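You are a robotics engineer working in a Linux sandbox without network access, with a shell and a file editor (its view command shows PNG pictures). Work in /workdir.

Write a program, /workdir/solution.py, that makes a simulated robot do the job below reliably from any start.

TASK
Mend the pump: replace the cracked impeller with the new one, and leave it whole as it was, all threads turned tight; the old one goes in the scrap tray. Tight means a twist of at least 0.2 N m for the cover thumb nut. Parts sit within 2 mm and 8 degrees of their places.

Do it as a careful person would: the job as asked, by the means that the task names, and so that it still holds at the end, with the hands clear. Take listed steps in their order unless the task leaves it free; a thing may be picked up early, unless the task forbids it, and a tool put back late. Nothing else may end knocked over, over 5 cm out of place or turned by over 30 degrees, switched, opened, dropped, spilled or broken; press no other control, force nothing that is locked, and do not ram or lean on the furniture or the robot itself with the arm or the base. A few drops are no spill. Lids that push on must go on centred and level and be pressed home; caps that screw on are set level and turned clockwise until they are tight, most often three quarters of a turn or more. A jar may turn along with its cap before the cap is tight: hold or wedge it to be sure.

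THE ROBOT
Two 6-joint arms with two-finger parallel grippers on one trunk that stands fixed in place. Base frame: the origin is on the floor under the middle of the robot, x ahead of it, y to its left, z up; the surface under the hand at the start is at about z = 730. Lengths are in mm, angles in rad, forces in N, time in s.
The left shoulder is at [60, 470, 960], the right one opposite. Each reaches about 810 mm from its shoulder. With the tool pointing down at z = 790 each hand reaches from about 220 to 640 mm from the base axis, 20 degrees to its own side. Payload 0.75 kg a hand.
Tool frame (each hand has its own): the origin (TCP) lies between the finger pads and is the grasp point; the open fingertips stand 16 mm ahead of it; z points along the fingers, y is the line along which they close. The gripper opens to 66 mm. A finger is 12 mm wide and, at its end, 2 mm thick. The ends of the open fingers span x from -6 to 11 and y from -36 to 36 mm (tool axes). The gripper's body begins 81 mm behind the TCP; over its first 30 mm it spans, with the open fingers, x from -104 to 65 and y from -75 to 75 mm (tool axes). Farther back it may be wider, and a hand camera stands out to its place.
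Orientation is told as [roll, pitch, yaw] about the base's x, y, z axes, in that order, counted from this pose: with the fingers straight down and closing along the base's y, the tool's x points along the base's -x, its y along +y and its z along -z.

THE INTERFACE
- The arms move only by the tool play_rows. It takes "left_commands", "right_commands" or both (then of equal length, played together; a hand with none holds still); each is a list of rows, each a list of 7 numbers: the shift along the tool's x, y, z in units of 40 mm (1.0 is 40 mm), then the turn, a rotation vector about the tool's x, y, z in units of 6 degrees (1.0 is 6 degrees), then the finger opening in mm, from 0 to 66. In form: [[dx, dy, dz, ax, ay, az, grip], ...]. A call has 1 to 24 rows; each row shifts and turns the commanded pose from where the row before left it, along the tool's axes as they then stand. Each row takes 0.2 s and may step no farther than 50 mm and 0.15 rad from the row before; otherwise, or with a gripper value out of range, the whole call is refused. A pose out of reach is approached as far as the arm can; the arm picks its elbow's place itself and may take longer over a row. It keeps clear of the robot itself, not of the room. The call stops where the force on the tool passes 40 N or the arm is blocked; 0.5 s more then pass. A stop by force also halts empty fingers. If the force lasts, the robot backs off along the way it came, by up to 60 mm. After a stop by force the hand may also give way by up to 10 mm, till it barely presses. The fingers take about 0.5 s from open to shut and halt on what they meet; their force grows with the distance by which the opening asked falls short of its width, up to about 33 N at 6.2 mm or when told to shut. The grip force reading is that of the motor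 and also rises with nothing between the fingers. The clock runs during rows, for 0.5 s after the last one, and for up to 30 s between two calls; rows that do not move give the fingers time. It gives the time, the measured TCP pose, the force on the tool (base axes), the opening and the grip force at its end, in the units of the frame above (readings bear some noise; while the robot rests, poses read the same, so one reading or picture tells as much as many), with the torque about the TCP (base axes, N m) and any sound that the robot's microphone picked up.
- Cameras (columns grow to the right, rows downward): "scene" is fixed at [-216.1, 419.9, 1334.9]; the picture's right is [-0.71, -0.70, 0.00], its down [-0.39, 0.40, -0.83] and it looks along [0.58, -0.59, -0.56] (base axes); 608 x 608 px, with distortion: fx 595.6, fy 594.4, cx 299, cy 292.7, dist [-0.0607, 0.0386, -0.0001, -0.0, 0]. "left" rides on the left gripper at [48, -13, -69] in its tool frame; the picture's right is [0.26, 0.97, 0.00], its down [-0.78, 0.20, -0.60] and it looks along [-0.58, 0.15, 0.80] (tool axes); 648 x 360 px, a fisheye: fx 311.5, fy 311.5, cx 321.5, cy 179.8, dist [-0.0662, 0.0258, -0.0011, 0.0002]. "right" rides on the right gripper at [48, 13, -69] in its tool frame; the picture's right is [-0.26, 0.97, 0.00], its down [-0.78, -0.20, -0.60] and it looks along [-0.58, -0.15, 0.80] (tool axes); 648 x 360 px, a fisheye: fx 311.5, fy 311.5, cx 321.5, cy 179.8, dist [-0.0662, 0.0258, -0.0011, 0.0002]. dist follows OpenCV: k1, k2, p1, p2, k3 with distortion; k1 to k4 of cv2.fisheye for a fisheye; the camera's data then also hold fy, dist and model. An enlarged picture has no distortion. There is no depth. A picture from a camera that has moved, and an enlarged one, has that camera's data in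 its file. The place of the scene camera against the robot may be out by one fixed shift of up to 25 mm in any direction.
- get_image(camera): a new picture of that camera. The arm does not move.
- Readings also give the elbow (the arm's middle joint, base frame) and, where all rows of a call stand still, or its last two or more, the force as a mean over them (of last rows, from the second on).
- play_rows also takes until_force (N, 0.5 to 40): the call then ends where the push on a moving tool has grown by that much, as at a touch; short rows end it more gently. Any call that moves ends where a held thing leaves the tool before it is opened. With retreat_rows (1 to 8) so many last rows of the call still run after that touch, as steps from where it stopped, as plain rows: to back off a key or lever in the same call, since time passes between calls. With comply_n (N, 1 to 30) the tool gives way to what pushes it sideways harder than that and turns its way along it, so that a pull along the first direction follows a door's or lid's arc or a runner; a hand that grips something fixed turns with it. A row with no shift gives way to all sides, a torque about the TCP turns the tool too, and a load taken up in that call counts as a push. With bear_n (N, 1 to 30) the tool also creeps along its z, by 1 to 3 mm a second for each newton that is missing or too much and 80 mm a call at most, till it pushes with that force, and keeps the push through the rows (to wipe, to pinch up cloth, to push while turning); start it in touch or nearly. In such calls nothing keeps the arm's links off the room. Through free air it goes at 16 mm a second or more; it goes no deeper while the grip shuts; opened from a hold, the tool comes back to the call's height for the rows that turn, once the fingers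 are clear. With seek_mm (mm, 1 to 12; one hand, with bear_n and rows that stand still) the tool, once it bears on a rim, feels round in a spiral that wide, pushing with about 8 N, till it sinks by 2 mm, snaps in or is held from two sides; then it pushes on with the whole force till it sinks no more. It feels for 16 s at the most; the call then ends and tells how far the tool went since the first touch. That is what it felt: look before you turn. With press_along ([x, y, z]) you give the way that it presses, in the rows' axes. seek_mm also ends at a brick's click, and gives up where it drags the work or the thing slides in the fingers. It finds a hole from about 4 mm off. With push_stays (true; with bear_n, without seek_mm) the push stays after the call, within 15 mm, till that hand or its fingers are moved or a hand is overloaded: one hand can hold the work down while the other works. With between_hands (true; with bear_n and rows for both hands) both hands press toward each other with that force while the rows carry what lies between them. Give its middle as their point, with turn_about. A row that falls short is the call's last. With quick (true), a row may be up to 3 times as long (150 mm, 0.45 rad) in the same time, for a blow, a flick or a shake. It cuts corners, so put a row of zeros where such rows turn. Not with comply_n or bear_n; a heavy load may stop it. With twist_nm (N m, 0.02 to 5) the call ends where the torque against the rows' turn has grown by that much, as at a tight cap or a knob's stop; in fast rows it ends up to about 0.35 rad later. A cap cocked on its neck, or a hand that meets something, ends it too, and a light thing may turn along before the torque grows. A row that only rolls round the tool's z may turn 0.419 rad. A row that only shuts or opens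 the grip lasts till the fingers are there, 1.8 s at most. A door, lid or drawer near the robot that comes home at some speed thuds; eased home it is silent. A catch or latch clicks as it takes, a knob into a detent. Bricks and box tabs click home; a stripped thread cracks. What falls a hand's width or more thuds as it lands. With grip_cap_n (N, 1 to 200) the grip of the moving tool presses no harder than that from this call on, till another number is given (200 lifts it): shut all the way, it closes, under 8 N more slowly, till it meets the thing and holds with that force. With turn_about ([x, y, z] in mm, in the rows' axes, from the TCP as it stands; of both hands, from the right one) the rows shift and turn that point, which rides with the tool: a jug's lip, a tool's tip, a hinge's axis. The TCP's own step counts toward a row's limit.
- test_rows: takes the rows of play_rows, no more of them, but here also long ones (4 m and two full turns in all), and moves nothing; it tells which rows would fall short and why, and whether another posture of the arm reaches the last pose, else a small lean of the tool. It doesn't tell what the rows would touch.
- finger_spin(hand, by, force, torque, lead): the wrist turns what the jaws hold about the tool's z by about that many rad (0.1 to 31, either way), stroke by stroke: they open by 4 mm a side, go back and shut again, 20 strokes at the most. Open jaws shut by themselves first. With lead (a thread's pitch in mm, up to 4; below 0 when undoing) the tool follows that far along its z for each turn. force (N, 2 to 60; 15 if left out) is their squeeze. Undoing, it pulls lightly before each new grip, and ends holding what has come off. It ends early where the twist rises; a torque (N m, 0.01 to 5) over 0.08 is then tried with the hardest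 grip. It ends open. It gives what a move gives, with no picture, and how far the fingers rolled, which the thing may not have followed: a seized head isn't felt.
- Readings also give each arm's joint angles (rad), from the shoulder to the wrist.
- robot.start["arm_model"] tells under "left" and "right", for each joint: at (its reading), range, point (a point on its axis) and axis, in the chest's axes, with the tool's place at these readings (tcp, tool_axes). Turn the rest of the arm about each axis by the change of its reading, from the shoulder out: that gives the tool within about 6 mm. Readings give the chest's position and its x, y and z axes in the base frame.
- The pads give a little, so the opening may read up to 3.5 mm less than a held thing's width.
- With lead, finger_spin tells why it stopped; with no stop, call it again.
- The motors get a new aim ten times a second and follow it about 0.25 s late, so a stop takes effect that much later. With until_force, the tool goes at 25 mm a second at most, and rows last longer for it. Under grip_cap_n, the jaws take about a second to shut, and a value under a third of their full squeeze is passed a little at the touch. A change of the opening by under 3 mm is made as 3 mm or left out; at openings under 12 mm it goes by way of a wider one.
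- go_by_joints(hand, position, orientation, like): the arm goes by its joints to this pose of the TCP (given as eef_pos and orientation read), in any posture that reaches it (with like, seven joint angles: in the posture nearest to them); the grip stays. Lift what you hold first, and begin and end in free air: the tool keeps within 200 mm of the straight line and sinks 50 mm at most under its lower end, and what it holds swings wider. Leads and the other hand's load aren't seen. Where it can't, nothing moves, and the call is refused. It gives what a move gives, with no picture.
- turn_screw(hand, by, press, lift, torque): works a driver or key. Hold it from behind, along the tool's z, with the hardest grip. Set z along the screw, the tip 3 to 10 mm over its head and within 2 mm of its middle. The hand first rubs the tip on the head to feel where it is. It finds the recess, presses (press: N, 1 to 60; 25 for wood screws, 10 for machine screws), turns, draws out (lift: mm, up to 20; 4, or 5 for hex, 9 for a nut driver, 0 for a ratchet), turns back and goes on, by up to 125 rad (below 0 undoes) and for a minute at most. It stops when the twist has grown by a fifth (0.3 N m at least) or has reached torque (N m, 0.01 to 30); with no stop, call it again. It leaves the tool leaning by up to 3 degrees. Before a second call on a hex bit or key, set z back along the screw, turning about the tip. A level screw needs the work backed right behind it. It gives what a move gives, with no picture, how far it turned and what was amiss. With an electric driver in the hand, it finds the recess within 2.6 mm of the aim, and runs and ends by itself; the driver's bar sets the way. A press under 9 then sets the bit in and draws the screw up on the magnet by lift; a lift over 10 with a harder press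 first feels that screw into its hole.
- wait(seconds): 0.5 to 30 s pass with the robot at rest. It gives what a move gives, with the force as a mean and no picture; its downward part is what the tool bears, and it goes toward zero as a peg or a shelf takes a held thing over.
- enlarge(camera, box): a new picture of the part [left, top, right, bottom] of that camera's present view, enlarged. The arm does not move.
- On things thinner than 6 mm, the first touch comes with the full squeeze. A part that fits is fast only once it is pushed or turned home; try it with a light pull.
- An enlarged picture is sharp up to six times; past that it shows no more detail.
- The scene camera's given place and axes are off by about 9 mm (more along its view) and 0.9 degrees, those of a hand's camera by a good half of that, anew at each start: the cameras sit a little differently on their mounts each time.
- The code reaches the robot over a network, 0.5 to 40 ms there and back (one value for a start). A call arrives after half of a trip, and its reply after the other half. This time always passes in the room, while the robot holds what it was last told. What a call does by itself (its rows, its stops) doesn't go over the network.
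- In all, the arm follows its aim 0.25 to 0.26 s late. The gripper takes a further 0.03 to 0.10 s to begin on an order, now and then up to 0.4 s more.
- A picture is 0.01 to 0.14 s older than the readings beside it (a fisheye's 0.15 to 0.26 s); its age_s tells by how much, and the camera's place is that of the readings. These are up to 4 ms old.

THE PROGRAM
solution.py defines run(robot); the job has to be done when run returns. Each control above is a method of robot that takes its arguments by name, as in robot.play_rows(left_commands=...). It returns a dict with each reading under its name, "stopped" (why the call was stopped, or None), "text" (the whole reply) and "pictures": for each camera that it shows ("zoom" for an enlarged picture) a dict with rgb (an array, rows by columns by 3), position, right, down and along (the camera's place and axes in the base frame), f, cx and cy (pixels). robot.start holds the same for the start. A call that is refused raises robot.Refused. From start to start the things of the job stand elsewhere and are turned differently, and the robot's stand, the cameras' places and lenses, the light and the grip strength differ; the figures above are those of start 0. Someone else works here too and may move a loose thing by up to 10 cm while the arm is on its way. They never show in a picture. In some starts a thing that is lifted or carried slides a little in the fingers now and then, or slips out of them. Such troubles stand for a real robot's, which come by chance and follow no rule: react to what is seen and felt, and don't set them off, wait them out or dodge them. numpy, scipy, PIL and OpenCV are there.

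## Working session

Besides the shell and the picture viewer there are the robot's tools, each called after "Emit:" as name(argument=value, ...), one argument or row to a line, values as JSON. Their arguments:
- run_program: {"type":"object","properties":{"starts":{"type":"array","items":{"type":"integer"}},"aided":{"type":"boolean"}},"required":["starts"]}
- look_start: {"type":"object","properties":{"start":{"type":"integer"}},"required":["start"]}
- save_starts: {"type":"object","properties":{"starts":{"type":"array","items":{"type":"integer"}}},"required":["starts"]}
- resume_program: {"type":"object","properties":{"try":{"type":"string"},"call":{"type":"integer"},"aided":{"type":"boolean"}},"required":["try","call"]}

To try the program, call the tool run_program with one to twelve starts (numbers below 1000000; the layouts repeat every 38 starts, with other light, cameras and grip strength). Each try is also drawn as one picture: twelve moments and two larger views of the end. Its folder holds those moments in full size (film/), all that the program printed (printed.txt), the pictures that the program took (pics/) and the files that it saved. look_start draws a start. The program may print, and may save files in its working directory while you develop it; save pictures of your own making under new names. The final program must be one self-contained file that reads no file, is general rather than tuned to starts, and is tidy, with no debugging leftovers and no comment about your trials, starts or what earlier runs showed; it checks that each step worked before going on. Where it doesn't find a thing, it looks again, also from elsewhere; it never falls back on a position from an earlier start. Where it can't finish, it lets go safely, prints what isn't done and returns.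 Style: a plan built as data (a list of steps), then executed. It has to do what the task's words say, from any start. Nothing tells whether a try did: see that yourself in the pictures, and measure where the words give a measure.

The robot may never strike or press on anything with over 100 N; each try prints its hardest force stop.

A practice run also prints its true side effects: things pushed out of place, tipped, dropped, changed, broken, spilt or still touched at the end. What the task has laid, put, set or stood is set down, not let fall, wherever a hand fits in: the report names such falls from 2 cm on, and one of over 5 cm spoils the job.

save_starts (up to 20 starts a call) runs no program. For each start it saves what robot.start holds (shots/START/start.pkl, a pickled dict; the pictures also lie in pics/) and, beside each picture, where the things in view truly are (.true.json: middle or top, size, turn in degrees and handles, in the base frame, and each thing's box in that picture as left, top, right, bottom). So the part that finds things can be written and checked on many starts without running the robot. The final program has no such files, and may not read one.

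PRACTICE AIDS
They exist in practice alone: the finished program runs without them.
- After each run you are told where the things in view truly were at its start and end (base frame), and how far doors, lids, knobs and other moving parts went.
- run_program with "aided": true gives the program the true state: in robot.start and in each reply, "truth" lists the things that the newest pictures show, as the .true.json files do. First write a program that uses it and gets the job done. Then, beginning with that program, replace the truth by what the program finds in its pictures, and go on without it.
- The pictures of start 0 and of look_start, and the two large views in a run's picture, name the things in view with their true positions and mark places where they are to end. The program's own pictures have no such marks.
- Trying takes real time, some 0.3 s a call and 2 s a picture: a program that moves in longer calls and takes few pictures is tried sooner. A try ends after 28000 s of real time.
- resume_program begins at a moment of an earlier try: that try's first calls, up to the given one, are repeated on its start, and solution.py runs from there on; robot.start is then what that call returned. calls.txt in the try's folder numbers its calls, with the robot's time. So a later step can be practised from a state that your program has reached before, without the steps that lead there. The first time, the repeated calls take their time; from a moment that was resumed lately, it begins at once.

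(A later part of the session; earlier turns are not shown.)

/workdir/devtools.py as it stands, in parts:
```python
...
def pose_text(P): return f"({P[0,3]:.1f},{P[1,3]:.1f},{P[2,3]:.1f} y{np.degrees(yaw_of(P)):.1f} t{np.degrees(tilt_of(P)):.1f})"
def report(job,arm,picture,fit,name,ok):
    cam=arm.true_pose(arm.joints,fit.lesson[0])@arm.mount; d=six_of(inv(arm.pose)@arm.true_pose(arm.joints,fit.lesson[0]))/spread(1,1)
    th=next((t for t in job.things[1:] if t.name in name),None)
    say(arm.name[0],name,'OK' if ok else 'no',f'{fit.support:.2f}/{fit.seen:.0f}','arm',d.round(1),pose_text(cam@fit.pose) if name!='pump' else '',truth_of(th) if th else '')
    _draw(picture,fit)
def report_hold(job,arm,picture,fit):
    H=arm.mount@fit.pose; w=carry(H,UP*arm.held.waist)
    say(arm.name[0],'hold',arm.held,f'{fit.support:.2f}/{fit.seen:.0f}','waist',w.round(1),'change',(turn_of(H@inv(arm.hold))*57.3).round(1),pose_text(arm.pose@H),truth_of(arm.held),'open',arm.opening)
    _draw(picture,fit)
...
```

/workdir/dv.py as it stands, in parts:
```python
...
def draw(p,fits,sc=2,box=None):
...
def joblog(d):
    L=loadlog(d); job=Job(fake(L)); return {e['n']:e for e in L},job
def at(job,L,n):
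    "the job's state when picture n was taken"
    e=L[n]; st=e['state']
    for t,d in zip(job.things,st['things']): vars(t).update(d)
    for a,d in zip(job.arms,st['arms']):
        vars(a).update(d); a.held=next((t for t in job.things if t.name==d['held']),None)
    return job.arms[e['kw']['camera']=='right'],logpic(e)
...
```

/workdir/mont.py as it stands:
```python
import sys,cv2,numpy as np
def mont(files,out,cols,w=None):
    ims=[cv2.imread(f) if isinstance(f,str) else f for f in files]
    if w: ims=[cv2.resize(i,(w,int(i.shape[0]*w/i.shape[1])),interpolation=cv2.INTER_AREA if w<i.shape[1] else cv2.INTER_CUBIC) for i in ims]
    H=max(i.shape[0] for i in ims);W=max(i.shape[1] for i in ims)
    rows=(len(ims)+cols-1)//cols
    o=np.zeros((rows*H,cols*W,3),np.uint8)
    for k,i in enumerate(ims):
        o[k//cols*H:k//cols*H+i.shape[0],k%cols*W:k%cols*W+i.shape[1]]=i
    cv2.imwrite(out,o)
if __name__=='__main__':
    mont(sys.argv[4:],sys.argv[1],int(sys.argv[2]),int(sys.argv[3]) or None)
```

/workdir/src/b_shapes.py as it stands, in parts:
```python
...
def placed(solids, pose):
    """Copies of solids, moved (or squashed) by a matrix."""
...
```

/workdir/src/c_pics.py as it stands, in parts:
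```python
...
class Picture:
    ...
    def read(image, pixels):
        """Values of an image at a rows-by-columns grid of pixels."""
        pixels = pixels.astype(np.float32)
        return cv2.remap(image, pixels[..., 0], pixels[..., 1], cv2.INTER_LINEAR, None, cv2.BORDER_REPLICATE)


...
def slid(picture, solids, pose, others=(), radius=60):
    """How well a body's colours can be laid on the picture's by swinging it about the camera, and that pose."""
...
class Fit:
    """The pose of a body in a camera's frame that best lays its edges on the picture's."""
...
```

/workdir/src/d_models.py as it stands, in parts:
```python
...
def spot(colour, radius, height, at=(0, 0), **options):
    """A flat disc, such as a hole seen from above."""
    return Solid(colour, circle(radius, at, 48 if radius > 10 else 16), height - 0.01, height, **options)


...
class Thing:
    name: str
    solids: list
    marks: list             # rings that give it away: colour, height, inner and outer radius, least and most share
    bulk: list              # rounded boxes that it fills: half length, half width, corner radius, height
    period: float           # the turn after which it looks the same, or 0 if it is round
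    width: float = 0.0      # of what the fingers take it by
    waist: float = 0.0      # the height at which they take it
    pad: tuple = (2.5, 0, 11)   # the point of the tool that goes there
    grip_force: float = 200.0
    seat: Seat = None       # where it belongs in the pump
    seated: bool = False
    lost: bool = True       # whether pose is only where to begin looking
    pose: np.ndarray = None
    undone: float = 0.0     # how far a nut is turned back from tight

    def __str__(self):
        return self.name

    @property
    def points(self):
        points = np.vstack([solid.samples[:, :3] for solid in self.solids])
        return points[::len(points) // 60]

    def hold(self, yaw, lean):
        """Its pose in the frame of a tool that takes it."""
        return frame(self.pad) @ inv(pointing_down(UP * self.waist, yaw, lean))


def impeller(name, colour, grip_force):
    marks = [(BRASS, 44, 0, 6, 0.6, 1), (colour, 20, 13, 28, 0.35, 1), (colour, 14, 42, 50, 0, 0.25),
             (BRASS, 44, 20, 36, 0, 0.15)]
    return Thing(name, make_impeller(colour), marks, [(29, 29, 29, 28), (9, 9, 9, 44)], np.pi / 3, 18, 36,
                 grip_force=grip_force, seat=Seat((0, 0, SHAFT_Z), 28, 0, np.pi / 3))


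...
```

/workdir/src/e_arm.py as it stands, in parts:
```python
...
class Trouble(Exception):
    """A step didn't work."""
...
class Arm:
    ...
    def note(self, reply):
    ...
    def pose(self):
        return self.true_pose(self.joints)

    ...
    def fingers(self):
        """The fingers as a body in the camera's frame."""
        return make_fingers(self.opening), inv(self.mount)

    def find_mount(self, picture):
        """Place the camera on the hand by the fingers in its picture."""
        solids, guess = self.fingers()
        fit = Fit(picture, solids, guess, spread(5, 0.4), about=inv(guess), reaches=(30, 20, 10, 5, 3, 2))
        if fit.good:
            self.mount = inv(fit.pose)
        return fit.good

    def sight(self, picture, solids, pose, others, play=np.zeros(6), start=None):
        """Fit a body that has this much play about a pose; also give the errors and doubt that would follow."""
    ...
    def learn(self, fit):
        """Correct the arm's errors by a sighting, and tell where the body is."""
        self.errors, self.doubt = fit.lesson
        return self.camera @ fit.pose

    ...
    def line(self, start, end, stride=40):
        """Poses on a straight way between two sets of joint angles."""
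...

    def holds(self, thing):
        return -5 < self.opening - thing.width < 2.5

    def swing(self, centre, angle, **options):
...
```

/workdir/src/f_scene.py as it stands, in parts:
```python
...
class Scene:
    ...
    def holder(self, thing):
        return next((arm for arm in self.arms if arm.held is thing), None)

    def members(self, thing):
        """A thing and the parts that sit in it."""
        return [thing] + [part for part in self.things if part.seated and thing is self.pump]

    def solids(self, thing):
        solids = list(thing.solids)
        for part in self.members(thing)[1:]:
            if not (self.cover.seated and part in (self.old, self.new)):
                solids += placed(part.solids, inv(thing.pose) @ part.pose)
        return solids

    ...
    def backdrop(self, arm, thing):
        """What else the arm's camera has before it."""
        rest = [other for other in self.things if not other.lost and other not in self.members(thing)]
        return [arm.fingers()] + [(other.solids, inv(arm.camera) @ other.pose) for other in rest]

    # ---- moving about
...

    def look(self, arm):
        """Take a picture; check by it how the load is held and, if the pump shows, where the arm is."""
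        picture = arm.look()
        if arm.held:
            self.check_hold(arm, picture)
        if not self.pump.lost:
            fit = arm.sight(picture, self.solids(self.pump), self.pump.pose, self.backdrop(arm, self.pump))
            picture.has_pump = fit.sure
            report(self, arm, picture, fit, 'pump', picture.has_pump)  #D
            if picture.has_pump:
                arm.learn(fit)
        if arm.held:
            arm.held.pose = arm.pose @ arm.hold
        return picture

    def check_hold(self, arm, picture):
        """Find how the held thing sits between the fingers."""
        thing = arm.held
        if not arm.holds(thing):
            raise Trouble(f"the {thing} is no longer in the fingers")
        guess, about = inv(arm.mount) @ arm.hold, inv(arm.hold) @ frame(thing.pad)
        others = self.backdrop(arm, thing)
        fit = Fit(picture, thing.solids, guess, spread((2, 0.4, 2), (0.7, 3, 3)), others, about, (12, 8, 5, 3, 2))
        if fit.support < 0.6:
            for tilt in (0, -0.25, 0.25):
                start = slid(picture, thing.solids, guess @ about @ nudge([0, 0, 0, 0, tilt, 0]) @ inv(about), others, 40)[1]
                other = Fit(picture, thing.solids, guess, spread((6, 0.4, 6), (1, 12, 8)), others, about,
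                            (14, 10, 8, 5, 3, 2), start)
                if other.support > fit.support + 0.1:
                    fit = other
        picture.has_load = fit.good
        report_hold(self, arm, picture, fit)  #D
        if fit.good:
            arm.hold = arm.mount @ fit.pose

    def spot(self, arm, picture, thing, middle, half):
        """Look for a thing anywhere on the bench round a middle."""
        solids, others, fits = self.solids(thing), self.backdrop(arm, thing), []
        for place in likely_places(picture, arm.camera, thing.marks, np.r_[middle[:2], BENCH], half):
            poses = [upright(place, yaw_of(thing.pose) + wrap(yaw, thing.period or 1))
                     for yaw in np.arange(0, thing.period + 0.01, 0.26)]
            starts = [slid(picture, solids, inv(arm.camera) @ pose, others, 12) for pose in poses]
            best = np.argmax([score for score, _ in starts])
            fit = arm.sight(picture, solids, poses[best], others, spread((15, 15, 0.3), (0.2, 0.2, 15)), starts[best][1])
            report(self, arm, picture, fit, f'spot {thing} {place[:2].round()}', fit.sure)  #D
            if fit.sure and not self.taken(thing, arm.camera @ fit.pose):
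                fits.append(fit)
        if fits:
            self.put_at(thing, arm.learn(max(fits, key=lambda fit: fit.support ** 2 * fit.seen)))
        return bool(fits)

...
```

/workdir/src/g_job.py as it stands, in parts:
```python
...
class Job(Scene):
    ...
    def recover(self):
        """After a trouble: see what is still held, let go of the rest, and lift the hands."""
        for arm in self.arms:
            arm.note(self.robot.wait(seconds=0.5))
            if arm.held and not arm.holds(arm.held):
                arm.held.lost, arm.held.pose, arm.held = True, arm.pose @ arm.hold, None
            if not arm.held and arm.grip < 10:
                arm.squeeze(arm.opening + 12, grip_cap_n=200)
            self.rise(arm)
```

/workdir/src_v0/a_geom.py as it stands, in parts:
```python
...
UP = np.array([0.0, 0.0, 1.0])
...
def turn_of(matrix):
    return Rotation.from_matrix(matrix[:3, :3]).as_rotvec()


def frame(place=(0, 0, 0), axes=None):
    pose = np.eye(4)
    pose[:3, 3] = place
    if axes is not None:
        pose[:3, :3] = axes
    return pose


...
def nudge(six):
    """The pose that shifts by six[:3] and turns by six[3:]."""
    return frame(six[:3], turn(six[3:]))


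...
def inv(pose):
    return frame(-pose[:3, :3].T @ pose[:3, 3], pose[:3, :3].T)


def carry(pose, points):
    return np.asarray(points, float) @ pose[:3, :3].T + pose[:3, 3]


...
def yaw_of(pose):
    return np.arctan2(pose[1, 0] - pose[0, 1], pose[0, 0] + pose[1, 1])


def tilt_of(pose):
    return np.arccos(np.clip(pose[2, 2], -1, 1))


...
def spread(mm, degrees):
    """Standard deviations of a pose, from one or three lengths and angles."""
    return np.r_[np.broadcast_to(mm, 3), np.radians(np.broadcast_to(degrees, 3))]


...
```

View /workdir/v/a.png

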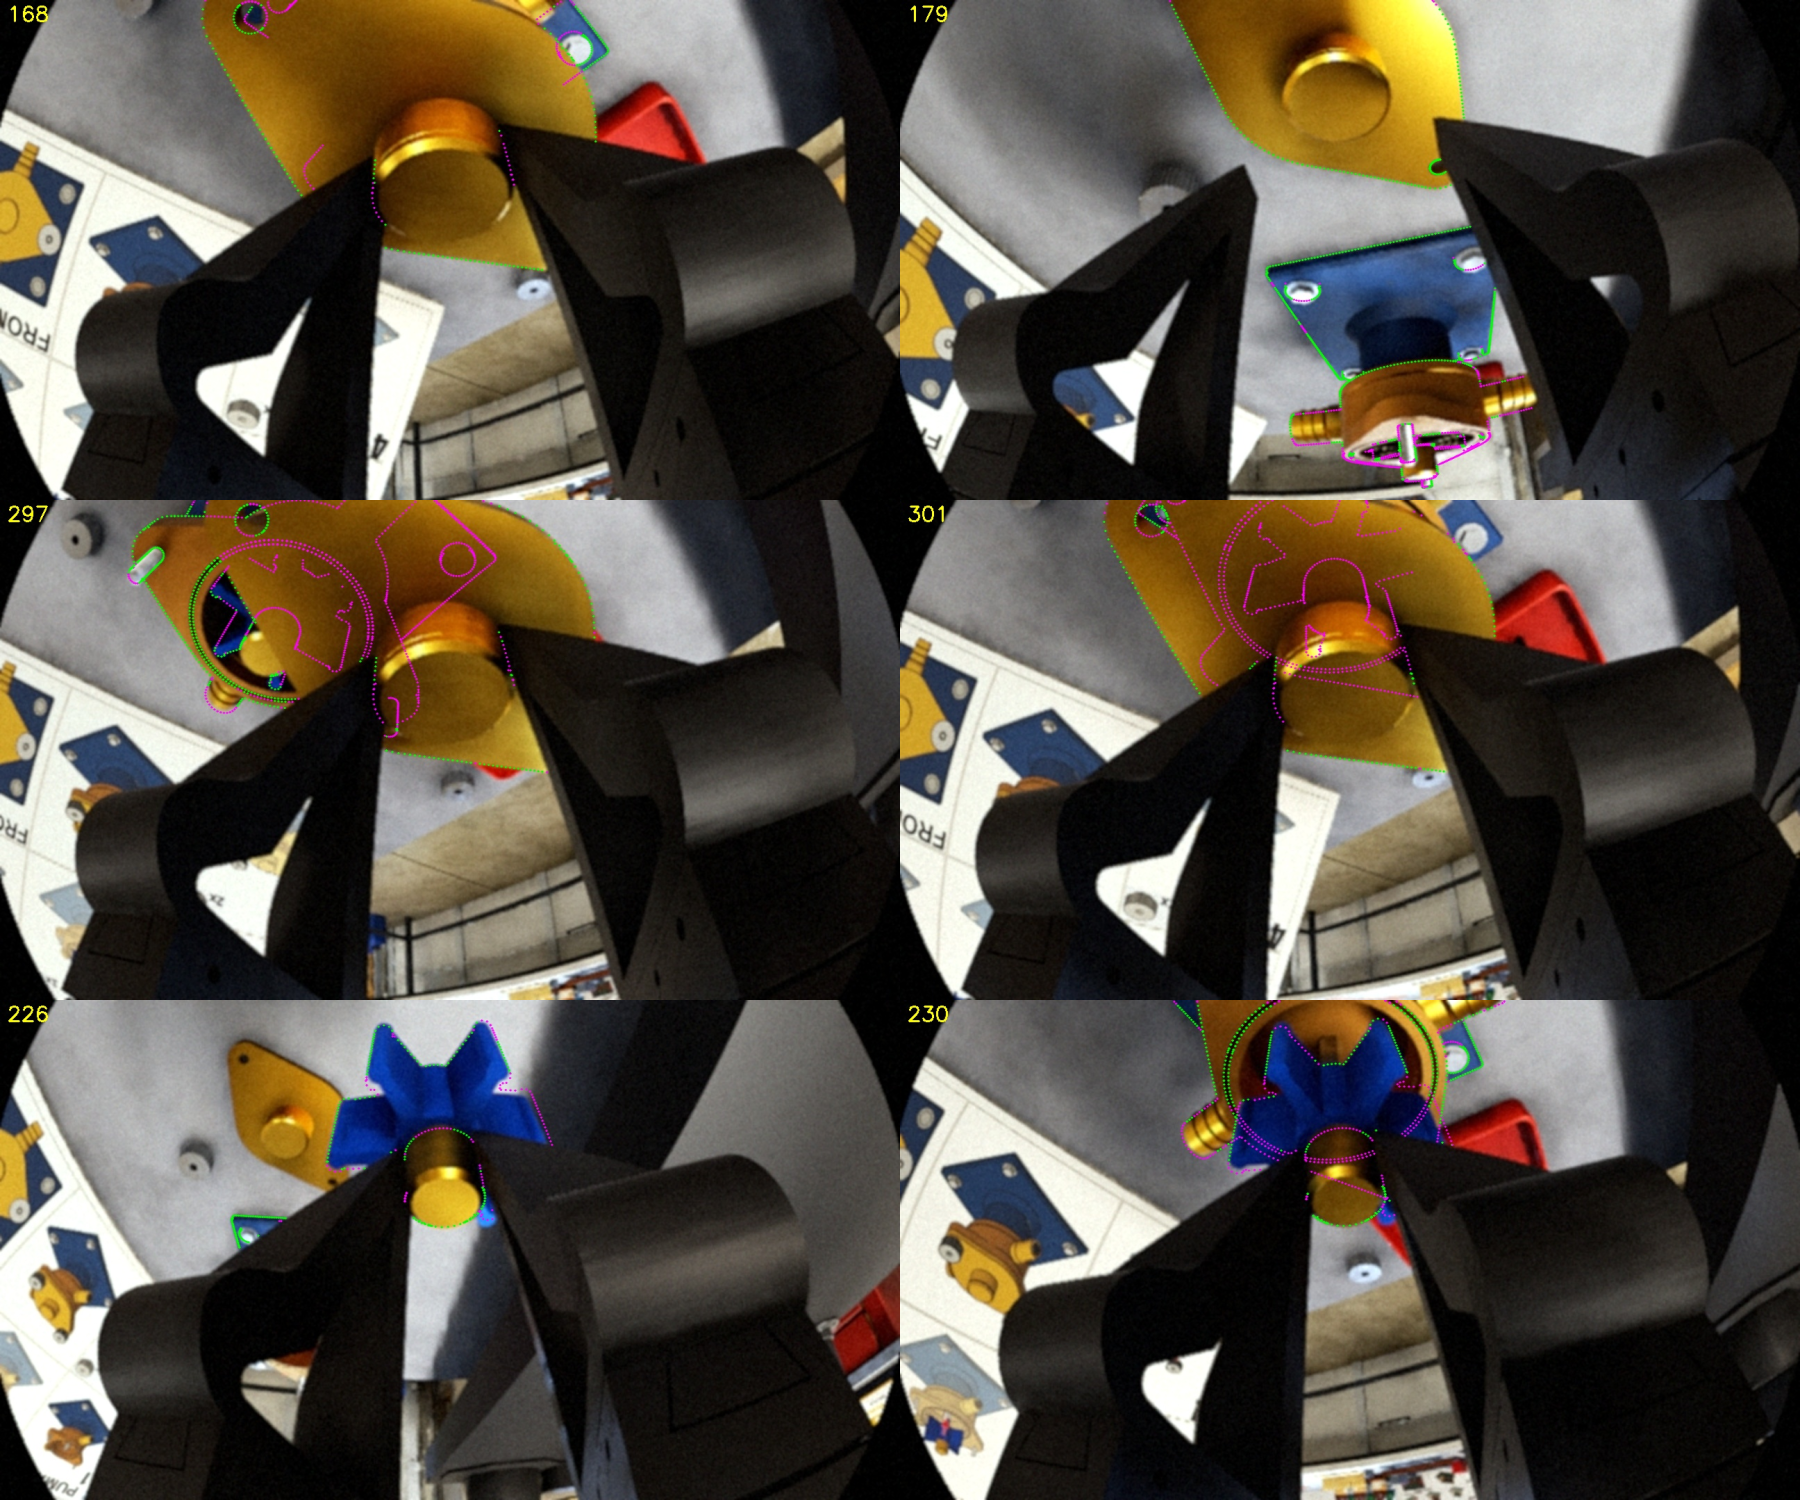

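```bash
cd /workdir && cat > t21.py <<'E'
from dv import *
def squashed(thing,hold,s,sx=1):
    M=inv(hold)@np.diag([sx,s,1,1.0])@hold
    return placed(thing.solids,M)
ims=[]
for run,n in (('022_start0',226),('022_start0',230),('022_start0',250),('022_start0',253),('022_start7',205),('022_start0',195)):
    L,job=joblog('runs/'+run); arm,p=at(job,L,n); th=arm.held
    th.pose=arm.pose@arm.hold
    guess,about=inv(arm.mount)@arm.hold,inv(arm.hold)@frame(th.pad)
    if n==205: guess=inv(arm.mount)@frame((0,0,11))@arm.hold
    print(run,n,arm.opening,arm.pinch,(arm.opening+1.7*arm.pinch/33)/18)
    best=None
    for s in ((1,.97,.94,.91,.88,.85) if n!=205 else (.8,.75,.7,.65,.6)):
      for sx in (1,s**-.25,s**-.5):
        f=Fit(p,squashed(th,arm.hold,s,sx),guess,spread((2,0.4,2),(0.7,3,3)),job.backdrop(arm,th),about,(12,8,5,3,2))
        H=arm.mount@f.pose
        print('  ',s,round(sx,3),f'{f.support:.2f}/{f.seen:.0f}',carry(H,UP*36),pose_text(arm.pose@H) if 0 else np.degrees([yaw_of(arm.pose@H),tilt_of(arm.pose@H)]))
        if best is None or f.support>best.support: best=f
    ims.append(draw(p,[best],3,(200,0,450,220)))
mont(ims,'v/a.png',3)
E
python t21.py
```

```text
022_start0 226 16.7 1.6 0.9323569023569023
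   1 1 0.51/247 [ 0.83 -0.08 11.38] [-20.2    0.81]
   1 1.0 0.51/247 [ 0.83 -0.08 11.38] [-20.2    0.81]
   1 1.0 0.51/247 [ 0.83 -0.08 11.38] [-20.2    0.81]
   0.97 1 0.71/264 [ 0.61 -0.48 11.79] [-20.48   1.28]
   0.97 1.008 0.76/277 [ 0.63 -0.53 11.84] [-20.92   1.04]
   0.97 1.015 0.78/283 [ 0.49 -0.53 12.05] [-20.94   1.02]
   0.94 1 0.77/291 [ 1.61 -0.23 10.04] [-21.04   0.9 ]
   0.94 1.016 0.75/310 [ 1.45 -0.28 10.44] [-21.18   0.92]
   0.94 1.031 0.66/313 [ 1.39 -0.32 10.71] [-21.41   1.33]
   0.91 1 0.60/313 [ 2.24 -0.13  9.02] [-21.21   1.4 ]
   0.91 1.024 0.55/315 [ 1.12 -0.27 10.95] [-20.48   1.15]
   0.91 1.048 0.46/314 [ 2.01 -0.19  9.95] [-22.23   0.66]
   0.88 1 0.51/310 [ 1.82 -0.2   9.62] [-19.87   0.84]
   0.88 1.032 0.51/318 [ 0.88 -0.37 11.41] [-19.75   0.85]
   0.88 1.066 0.49/321 [ 0.14 -0.53 12.9 ] [-19.8    1.05]
   0.85 1 0.53/308 [ 1.93 -0.25  9.37] [-19.56   0.76]
   0.85 1.041 0.50/317 [ 0.8  -0.38 11.56] [-19.25   0.86]
   0.85 1.085 0.40/322 [ 0.31 -0.45 12.76] [-19.74   1.93]
022_start0 230 16.3 2.1 0.9115656565656567
   1 1 0.55/227 [-1.07 -0.69 14.94] [-58.38   2.19]
   1 1.0 0.55/227 [-1.07 -0.69 14.94] [-58.38   2.19]
   1 1.0 0.55/227 [-1.07 -0.69 14.94] [-58.38   2.19]
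   0.97 1 0.68/244 [ 0.35 -0.52 12.91] [-59.     0.83]
   0.97 1.008 0.68/258 [ 0.35 -0.59 12.97] [-59.26   0.5 ]
   0.97 1.015 0.69/254 [ 0.19 -0.61 13.23] [-59.38   0.45]
   0.94 1 0.69/275 [ 1.07 -0.48 11.54] [-59.93   0.7 ]
   0.94 1.016 0.74/281 [ 0.85 -0.56 12.06] [-60.31   1.24]
   0.94 1.031 0.72/298 [ 0.61 -0.68 12.62] [-60.29   1.54]
   0.91 1 0.66/300 [ 1.56 -0.51 10.64] [-60.18   1.45]
   0.91 1.024 0.54/304 [ 0.72 -0.57 12.27] [-59.09   0.91]
   0.91 1.048 0.52/308 [ 0.17 -0.68 13.39] [-58.85   1.06]
   0.88 1 0.53/295 [ 1.42 -0.35 10.76] [-58.21   0.53]
   0.88 1.032 0.50/310 [ 0.7  -0.61 12.28] [-58.42   0.8 ]
   0.88 1.066 0.50/322 [-0.11 -0.96 14.12] [-58.82   1.22]
   0.85 1 0.43/306 [ 1.39 -0.56 10.75] [-58.02   0.51]
   0.85 1.041 0.45/319 [ 0.72 -0.9  12.42] [-58.58   1.37]
   0.85 1.085 0.45/326 [-0.22 -1.02 14.56] [-58.29   1.82]
022_start0 250 17.3 6.1 0.9785690235690235
   1 1 0.51/241 [ 0.56 -0.49 11.99] [-61.58   4.29]
   1 1.0 0.51/241 [ 0.56 -0.49 11.99] [-61.58   4.29]
   1 1.0 0.51/241 [ 0.56 -0.49 11.99] [-61.58   4.29]
   0.97 1 0.37/231 [-2.09 -0.78 15.58] [-62.61   0.56]
   0.97 1.008 0.36/235 [-2.1  -0.78 15.67] [-62.82   0.74]
   0.97 1.015 0.35/232 [ 0.58 -0.57 11.97] [-60.13   2.43]
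   0.94 1 0.33/261 [-1.76 -0.76 14.8 ] [-62.9    0.98]
   0.94 1.016 0.31/264 [-1.81 -0.72 14.98] [-62.69   1.57]
   0.94 1.031 0.30/269 [-1.99 -0.74 15.43] [-62.74   1.98]
   0.91 1 0.30/275 [-1.66 -0.92 14.58] [-62.79   1.76]
   0.91 1.024 0.30/265 [-0.41 -1.   13.55] [-60.61   0.52]
   0.91 1.048 0.32/270 [-0.39 -1.05 13.88] [-60.61   0.84]
   0.88 1 0.28/277 [-0.93 -0.94 13.66] [-61.35   0.81]
   0.88 1.032 0.31/269 [-0.02 -0.87 13.04] [-60.04   0.47]
   0.88 1.066 0.33/274 [-0.46 -0.9  13.84] [-59.86   1.23]
   0.85 1 0.27/270 [ 0.23 -0.91 12.17] [-59.78   1.82]
   0.85 1.041 0.30/272 [ 0.09 -0.85 12.7 ] [-59.65   0.96]
   0.85 1.085 0.27/276 [-0.65 -0.79 14.08] [-59.34   1.99]
022_start0 253 17.3 6.0 0.9782828282828283
   1 1 0.68/269 [ 1.57 -0.32 10.5 ] [-61.67   5.71]
   1 1.0 0.68/269 [ 1.57 -0.32 10.5 ] [-61.67   5.71]
   1 1.0 0.68/269 [ 1.57 -0.32 10.5 ] [-61.67   5.71]
   0.97 1 0.57/274 [ 1.66 -0.22 10.25] [-61.16   5.93]
   0.97 1.008 0.51/293 [ 1.42 -0.28 10.73] [-60.93   5.9 ]
   0.97 1.015 0.50/293 [ 1.16 -0.31 11.22] [-60.85   5.84]
   0.94 1 0.47/293 [ 1.5  -0.39 10.49] [-60.81   5.62]
   0.94 1.016 0.45/295 [ 1.08 -0.53 11.34] [-60.6    5.49]
   0.94 1.031 0.48/308 [ 1.18 -0.59 11.35] [-60.1    5.24]
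   0.91 1 0.42/310 [ 1.44 -0.57 10.49] [-60.57   5.21]
   0.91 1.024 0.45/308 [ 1.26 -0.57 11.08] [-59.89   5.35]
   0.91 1.048 0.43/305 [ 0.85 -0.61 12.04] [-59.45   5.3 ]
   0.88 1 0.39/322 [ 1.34 -0.45 10.6 ] [-60.09   5.  ]
   0.88 1.032 0.43/306 [ 1.38 -0.53 10.96] [-59.11   5.35]
   0.88 1.066 0.41/312 [ 0.53 -0.61 12.7 ] [-58.99   5.12]
   0.85 1 0.36/306 [ 1.6  -0.45 10.13] [-59.8    4.95]
   0.85 1.041 0.41/308 [ 1.4  -0.46 10.98] [-58.71   5.25]
   0.85 1.085 0.34/315 [ 0.39 -0.54 13.13] [-58.87   4.82]
022_start7 205 10.8 33.1 0.6947306397306398
   0.8 1 0.50/218 [ 1.21  0.13 22.21] [-0.64  2.66]
   0.8 1.057 0.47/218 [ 0.67  0.07 23.7 ] [-0.96  2.06]
   0.8 1.118 0.43/215 [ 1.37  0.13 22.99] [-1.18  0.83]
   0.75 1 0.60/224 [ 1.22  0.12 22.09] [-0.5   2.08]
   0.75 1.075 0.58/217 [ 0.74  0.05 23.5 ] [-0.88  0.97]
   0.75 1.155 0.45/212 [ 0.21 -0.07 23.43] [-1.08  0.73]
   0.7 1 0.83/221 [ 1.62 -0.02 21.49] [-0.38  0.74]
   0.7 1.093 0.65/224 [ 0.4  -0.21 22.64] [-0.67  0.41]
   0.7 1.195 0.46/223 [-0.04 -0.14 21.7 ] [-1.12  0.79]
   0.65 1 0.72/233 [ 2.24  0.02 20.36] [-0.22  0.5 ]
   0.65 1.114 0.54/230 [ 1.11  0.05 21.35] [-0.79  1.34]
   0.65 1.24 0.37/215 [ 1.14  0.02 22.35] [-1.09  2.99]
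   0.6 1 0.47/245 [ 2.06  0.04 20.52] [-0.03  1.42]
   0.6 1.136 0.45/224 [ 2.06 -0.09 21.69] [-0.67  3.72]
   0.6 1.291 0.32/242 [ 2.28  0.05 21.9 ] [-0.79  4.24]
022_start0 195 16.3 32.9 0.9997138047138048
   1 1 0.73/241 [ 2.11 -0.07 10.99] [0.14 0.28]
   1 1.0 0.73/241 [ 2.11 -0.07 10.99] [0.14 0.28]
   1 1.0 0.73/241 [ 2.11 -0.07 10.99] [0.14 0.28]
   0.97 1 0.58/247 [ 2.56 -0.27 10.37] [0.9  0.28]
   0.97 1.008 0.54/245 [ 2.44 -0.25 10.63] [1.11 0.26]
   0.97 1.015 0.52/248 [ 2.33 -0.23 10.86] [1.26 0.25]
   0.94 1 0.47/268 [ 2.1   0.42 10.7 ] [0.23 0.44]
   0.94 1.016 0.40/259 [ 2.17 -0.01 11.08] [1.57 0.3 ]
   0.94 1.031 0.38/257 [ 1.88  0.03 11.63] [1.92 0.23]
   0.91 1 0.46/281 [ 2.17  0.59 10.41] [0.27 0.5 ]
   0.91 1.024 0.36/282 [ 2.1   0.23 11.24] [1.7  0.38]
   0.91 1.048 0.34/283 [ 1.82  0.18 11.81] [2.79 0.65]
   0.88 1 0.43/285 [2.6  0.41 9.78] [0.64 0.49]
   0.88 1.032 0.34/287 [ 2.2   0.16 11.09] [3.1  0.58]
   0.88 1.066 0.36/290 [ 2.58  0.08 10.9 ] [3.27 0.58]
   0.85 1 0.38/289 [ 2.71  0.01 10.  ] [3.   0.43]
   0.85 1.041 0.30/291 [ 2.22  0.04 11.12] [3.98 0.69]
   0.85 1.085 0.28/307 [ 2.85  0.07 10.69] [3.97 2.58]
```

View /workdir/v/a.png

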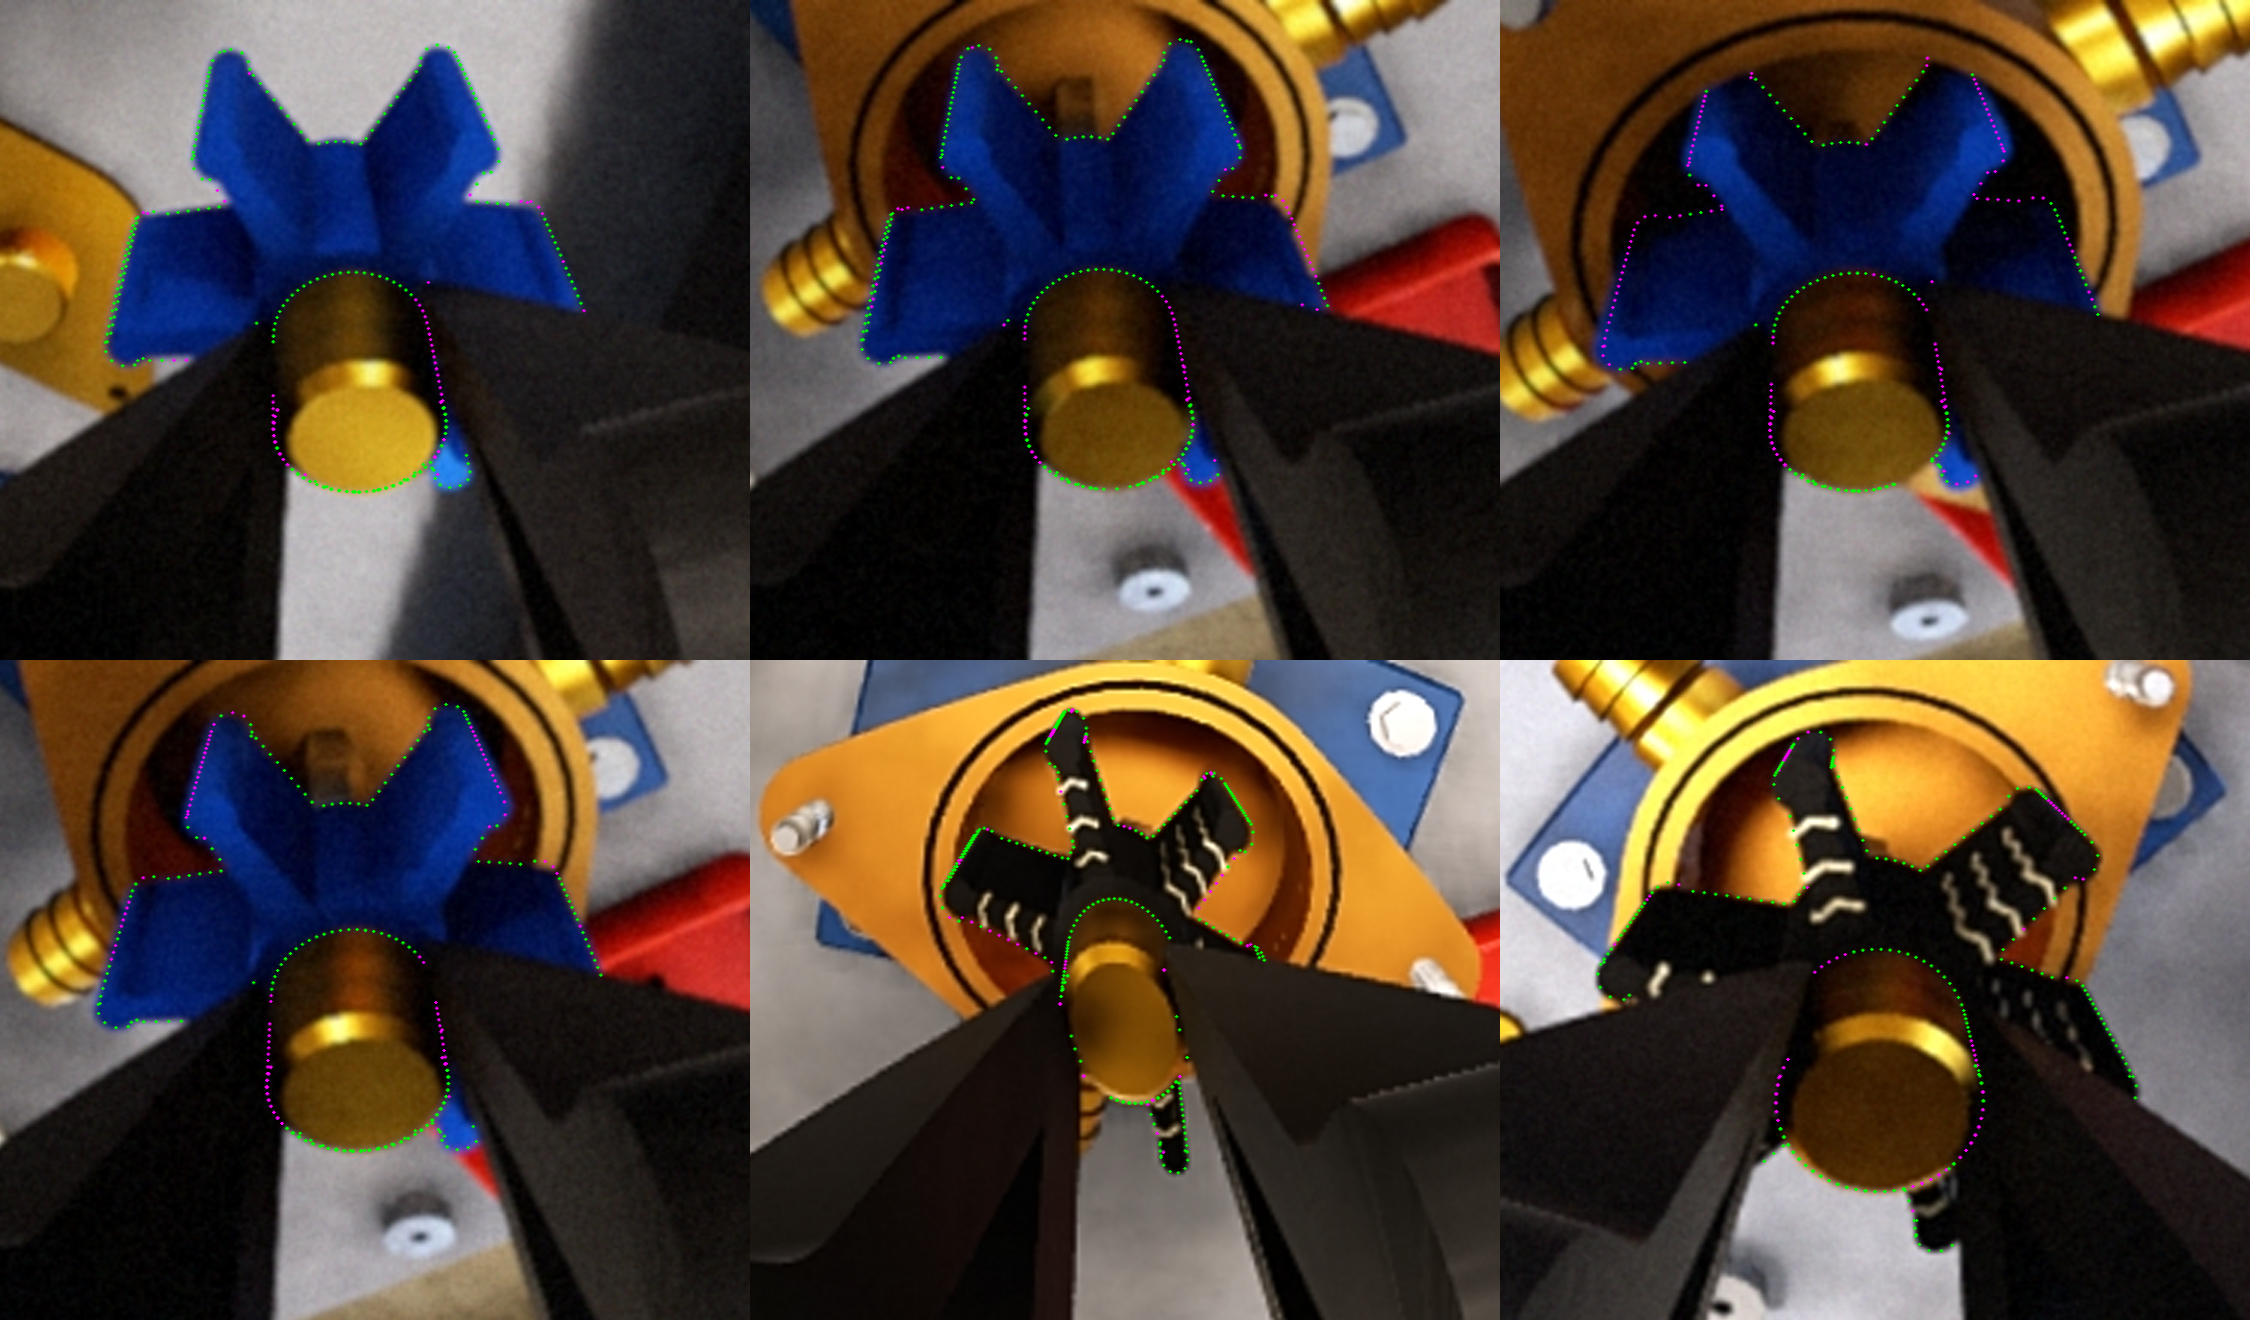

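```bash
cd /workdir && cp -r src src_v1 && python - <<'E'
import re
def sub(f,a,b,cnt=1):
    s=open(f).read(); assert s.count(a)>=1,(f,a); open(f,'w').write(s.replace(a,b) if cnt==0 else s.replace(a,b,cnt))
sub('src/d_models.py','''    grip_force: float = 200.0
''','''    grip_force: float = 200.0
    soft: bool = False
''')
sub('src/d_models.py','grip_force=grip_force, seat','grip_force=grip_force, soft=True, seat')
sub('src/e_arm.py','''    def holds(self, thing):
        return -5 < self.opening - thing.width < 2.5
''','''    @property
    def empty(self):
        return self.opening < 4
''')
sub('src/e_arm.py','''    def find_mount(self''','''    def load(self):
        """The held thing as a body in the camera's frame; a soft one is squashed along the closing line."""
        share = min((self.opening + 0.5 + self.pinch / 28) / self.held.width, 1) if self.held.soft else 1
        squash = inv(self.hold) @ np.diag([1, share, 1, 1]) @ self.hold
        return placed(self.held.solids, squash), inv(self.mount) @ self.hold

    def find_mount(self''')
s=open('src/f_scene.py').read()
a=s.index('    def look(self, arm):'); b=s.index('    def spot(self')
s=s[:a]+'''    def look(self, arm):
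        """Take a picture; check by it how the load is held and, if the pump shows, where the arm is."""
        picture = arm.look()
        if arm.held:
            self.check_hold(arm, picture)
        if not self.pump.lost:
            fit = arm.sight(picture, self.solids(self.pump), self.pump.pose, self.backdrop(arm, self.pump))
            picture.has_pump = fit.sure
            report(self, arm, picture, fit, 'pump', picture.has_pump)  #D
            if picture.has_pump:
                arm.learn(fit)
        return picture

    def check_hold(self, arm, picture):
        """Find how the held thing sits between the fingers; it may have slid and tipped."""
        thing = arm.held
        if arm.empty:
            raise Trouble(f"the {thing} has slipped out of the fingers")
        (solids, guess), about = arm.load(), inv(arm.hold) @ frame(thing.pad)
        others = self.backdrop(arm, thing)
        fit = Fit(picture, solids, guess, spread((2, 0.4, 2), (1, 3, 3)), others, about, (12, 8, 5, 3, 2))
        if fit.support < 0.72:
            starts = [slid(picture, solids, guess @ about @ nudge([0, 0, z, 0, tilt, 0]) @ inv(about), others, 10)
                      for z in (-8, -4, 0, 4, 8, 12) for tilt in (-0.3, -0.1, 0.1, 0.3)]
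            for _, start in sorted(starts, key=lambda start: start[0])[-4:]:
                other = Fit(picture, solids, guess, spread((4, 0.6, 8), (4, 12, 8)), others, about, start=start)
                if other.support > fit.support + 0.06:
                    fit = other
        picture.has_load = fit.good
        report_hold(self, arm, picture, fit)  #D
        if fit.good:
            arm.hold = arm.mount @ fit.pose

'''+s[b:]
s=s.replace('''        rest = [other for other in self.things if not other.lost and other not in self.members(thing)]
        return [arm.fingers()] + [(other.solids, inv(arm.camera) @ other.pose) for other in rest]
''','''        rest = [other for other in self.things if not (other.lost or other in self.members(thing) or self.holder(other))]
        load = [arm.load()] if arm.held not in (None, thing) else []
        return [arm.fingers(), *load, *[(other.solids, inv(arm.camera) @ other.pose) for other in rest]]
''')
open('src/f_scene.py','w').write(s)
sub('src/g_job.py','if not arm.holds(thing):','if not -5 < arm.opening - thing.width < 2.5:')
sub('src/g_job.py','if arm.held and not arm.holds(arm.held):','if arm.held and arm.empty:')
E
cat > t22.py <<'E'
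from dv import *
import dv
ims=[]
def rh(job,arm,picture,fit):
    H=arm.mount@fit.pose; w=carry(H,UP*arm.held.waist); P=arm.pose@H
    print(arm.held,f'{fit.support:.2f}/{fit.seen:.0f}','waist',w.round(1),'change',(turn_of(H@inv(arm.hold))*57.3).round(1),P[:3,3],np.degrees([yaw_of(P),tilt_of(P)]))
    ims.append(draw(picture,[fit],3,(200,0,450,220)))
dv.report_hold=rh
cache={}
for a in sys.argv[1:]:
    run,ns=a.split(':')
    L,job=joblog('runs/'+run)
    for n in map(int,ns.split(',')):
        arm,p=at(job,L,n); arm.note(L[n-1]['r']); t=time.time(); job.check_hold(arm,p); print('   ',run,n,round(time.time()-t,2),[(t['centre'],t['yaw'],t['tilt']) for t in L[n-1]['r'].get('truth',[]) if np.linalg.norm(t['centre']-(arm.pose@arm.hold)[:3,3])<42])
mont(ims,'v/a.png',4,500)
E
python t22.py 022_start0:226,230,250,253,272 022_start7:205,184 022_start1:70,134,139,158,187
```

```text
new impeller 0.77/281 waist [ 1.1 -0.4 11.1] change [ 0.3  0.3 -0.8] [ 271.   -198.03  846.93] [-20.98   1.04]Traceback (most recent call last):
  File "/workdir/t22.py", line 14, in <module>
    arm,p=at(job,L,n); arm.note(L[n-1]['r']); t=time.time(); job.check_hold(arm,p); print('   ',run,n,round(time.time()-t,2),[(t['centre'],t['yaw'],t['tilt']) for t in L[n-1]['r'].get('truth',[]) if np.linalg.norm(t['centre']-(arm.pose@arm.hold)[:3,3])<42])
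                                                                                                                                                                                                                      ~^^^^^^^^^^
KeyError: 'centre'
```

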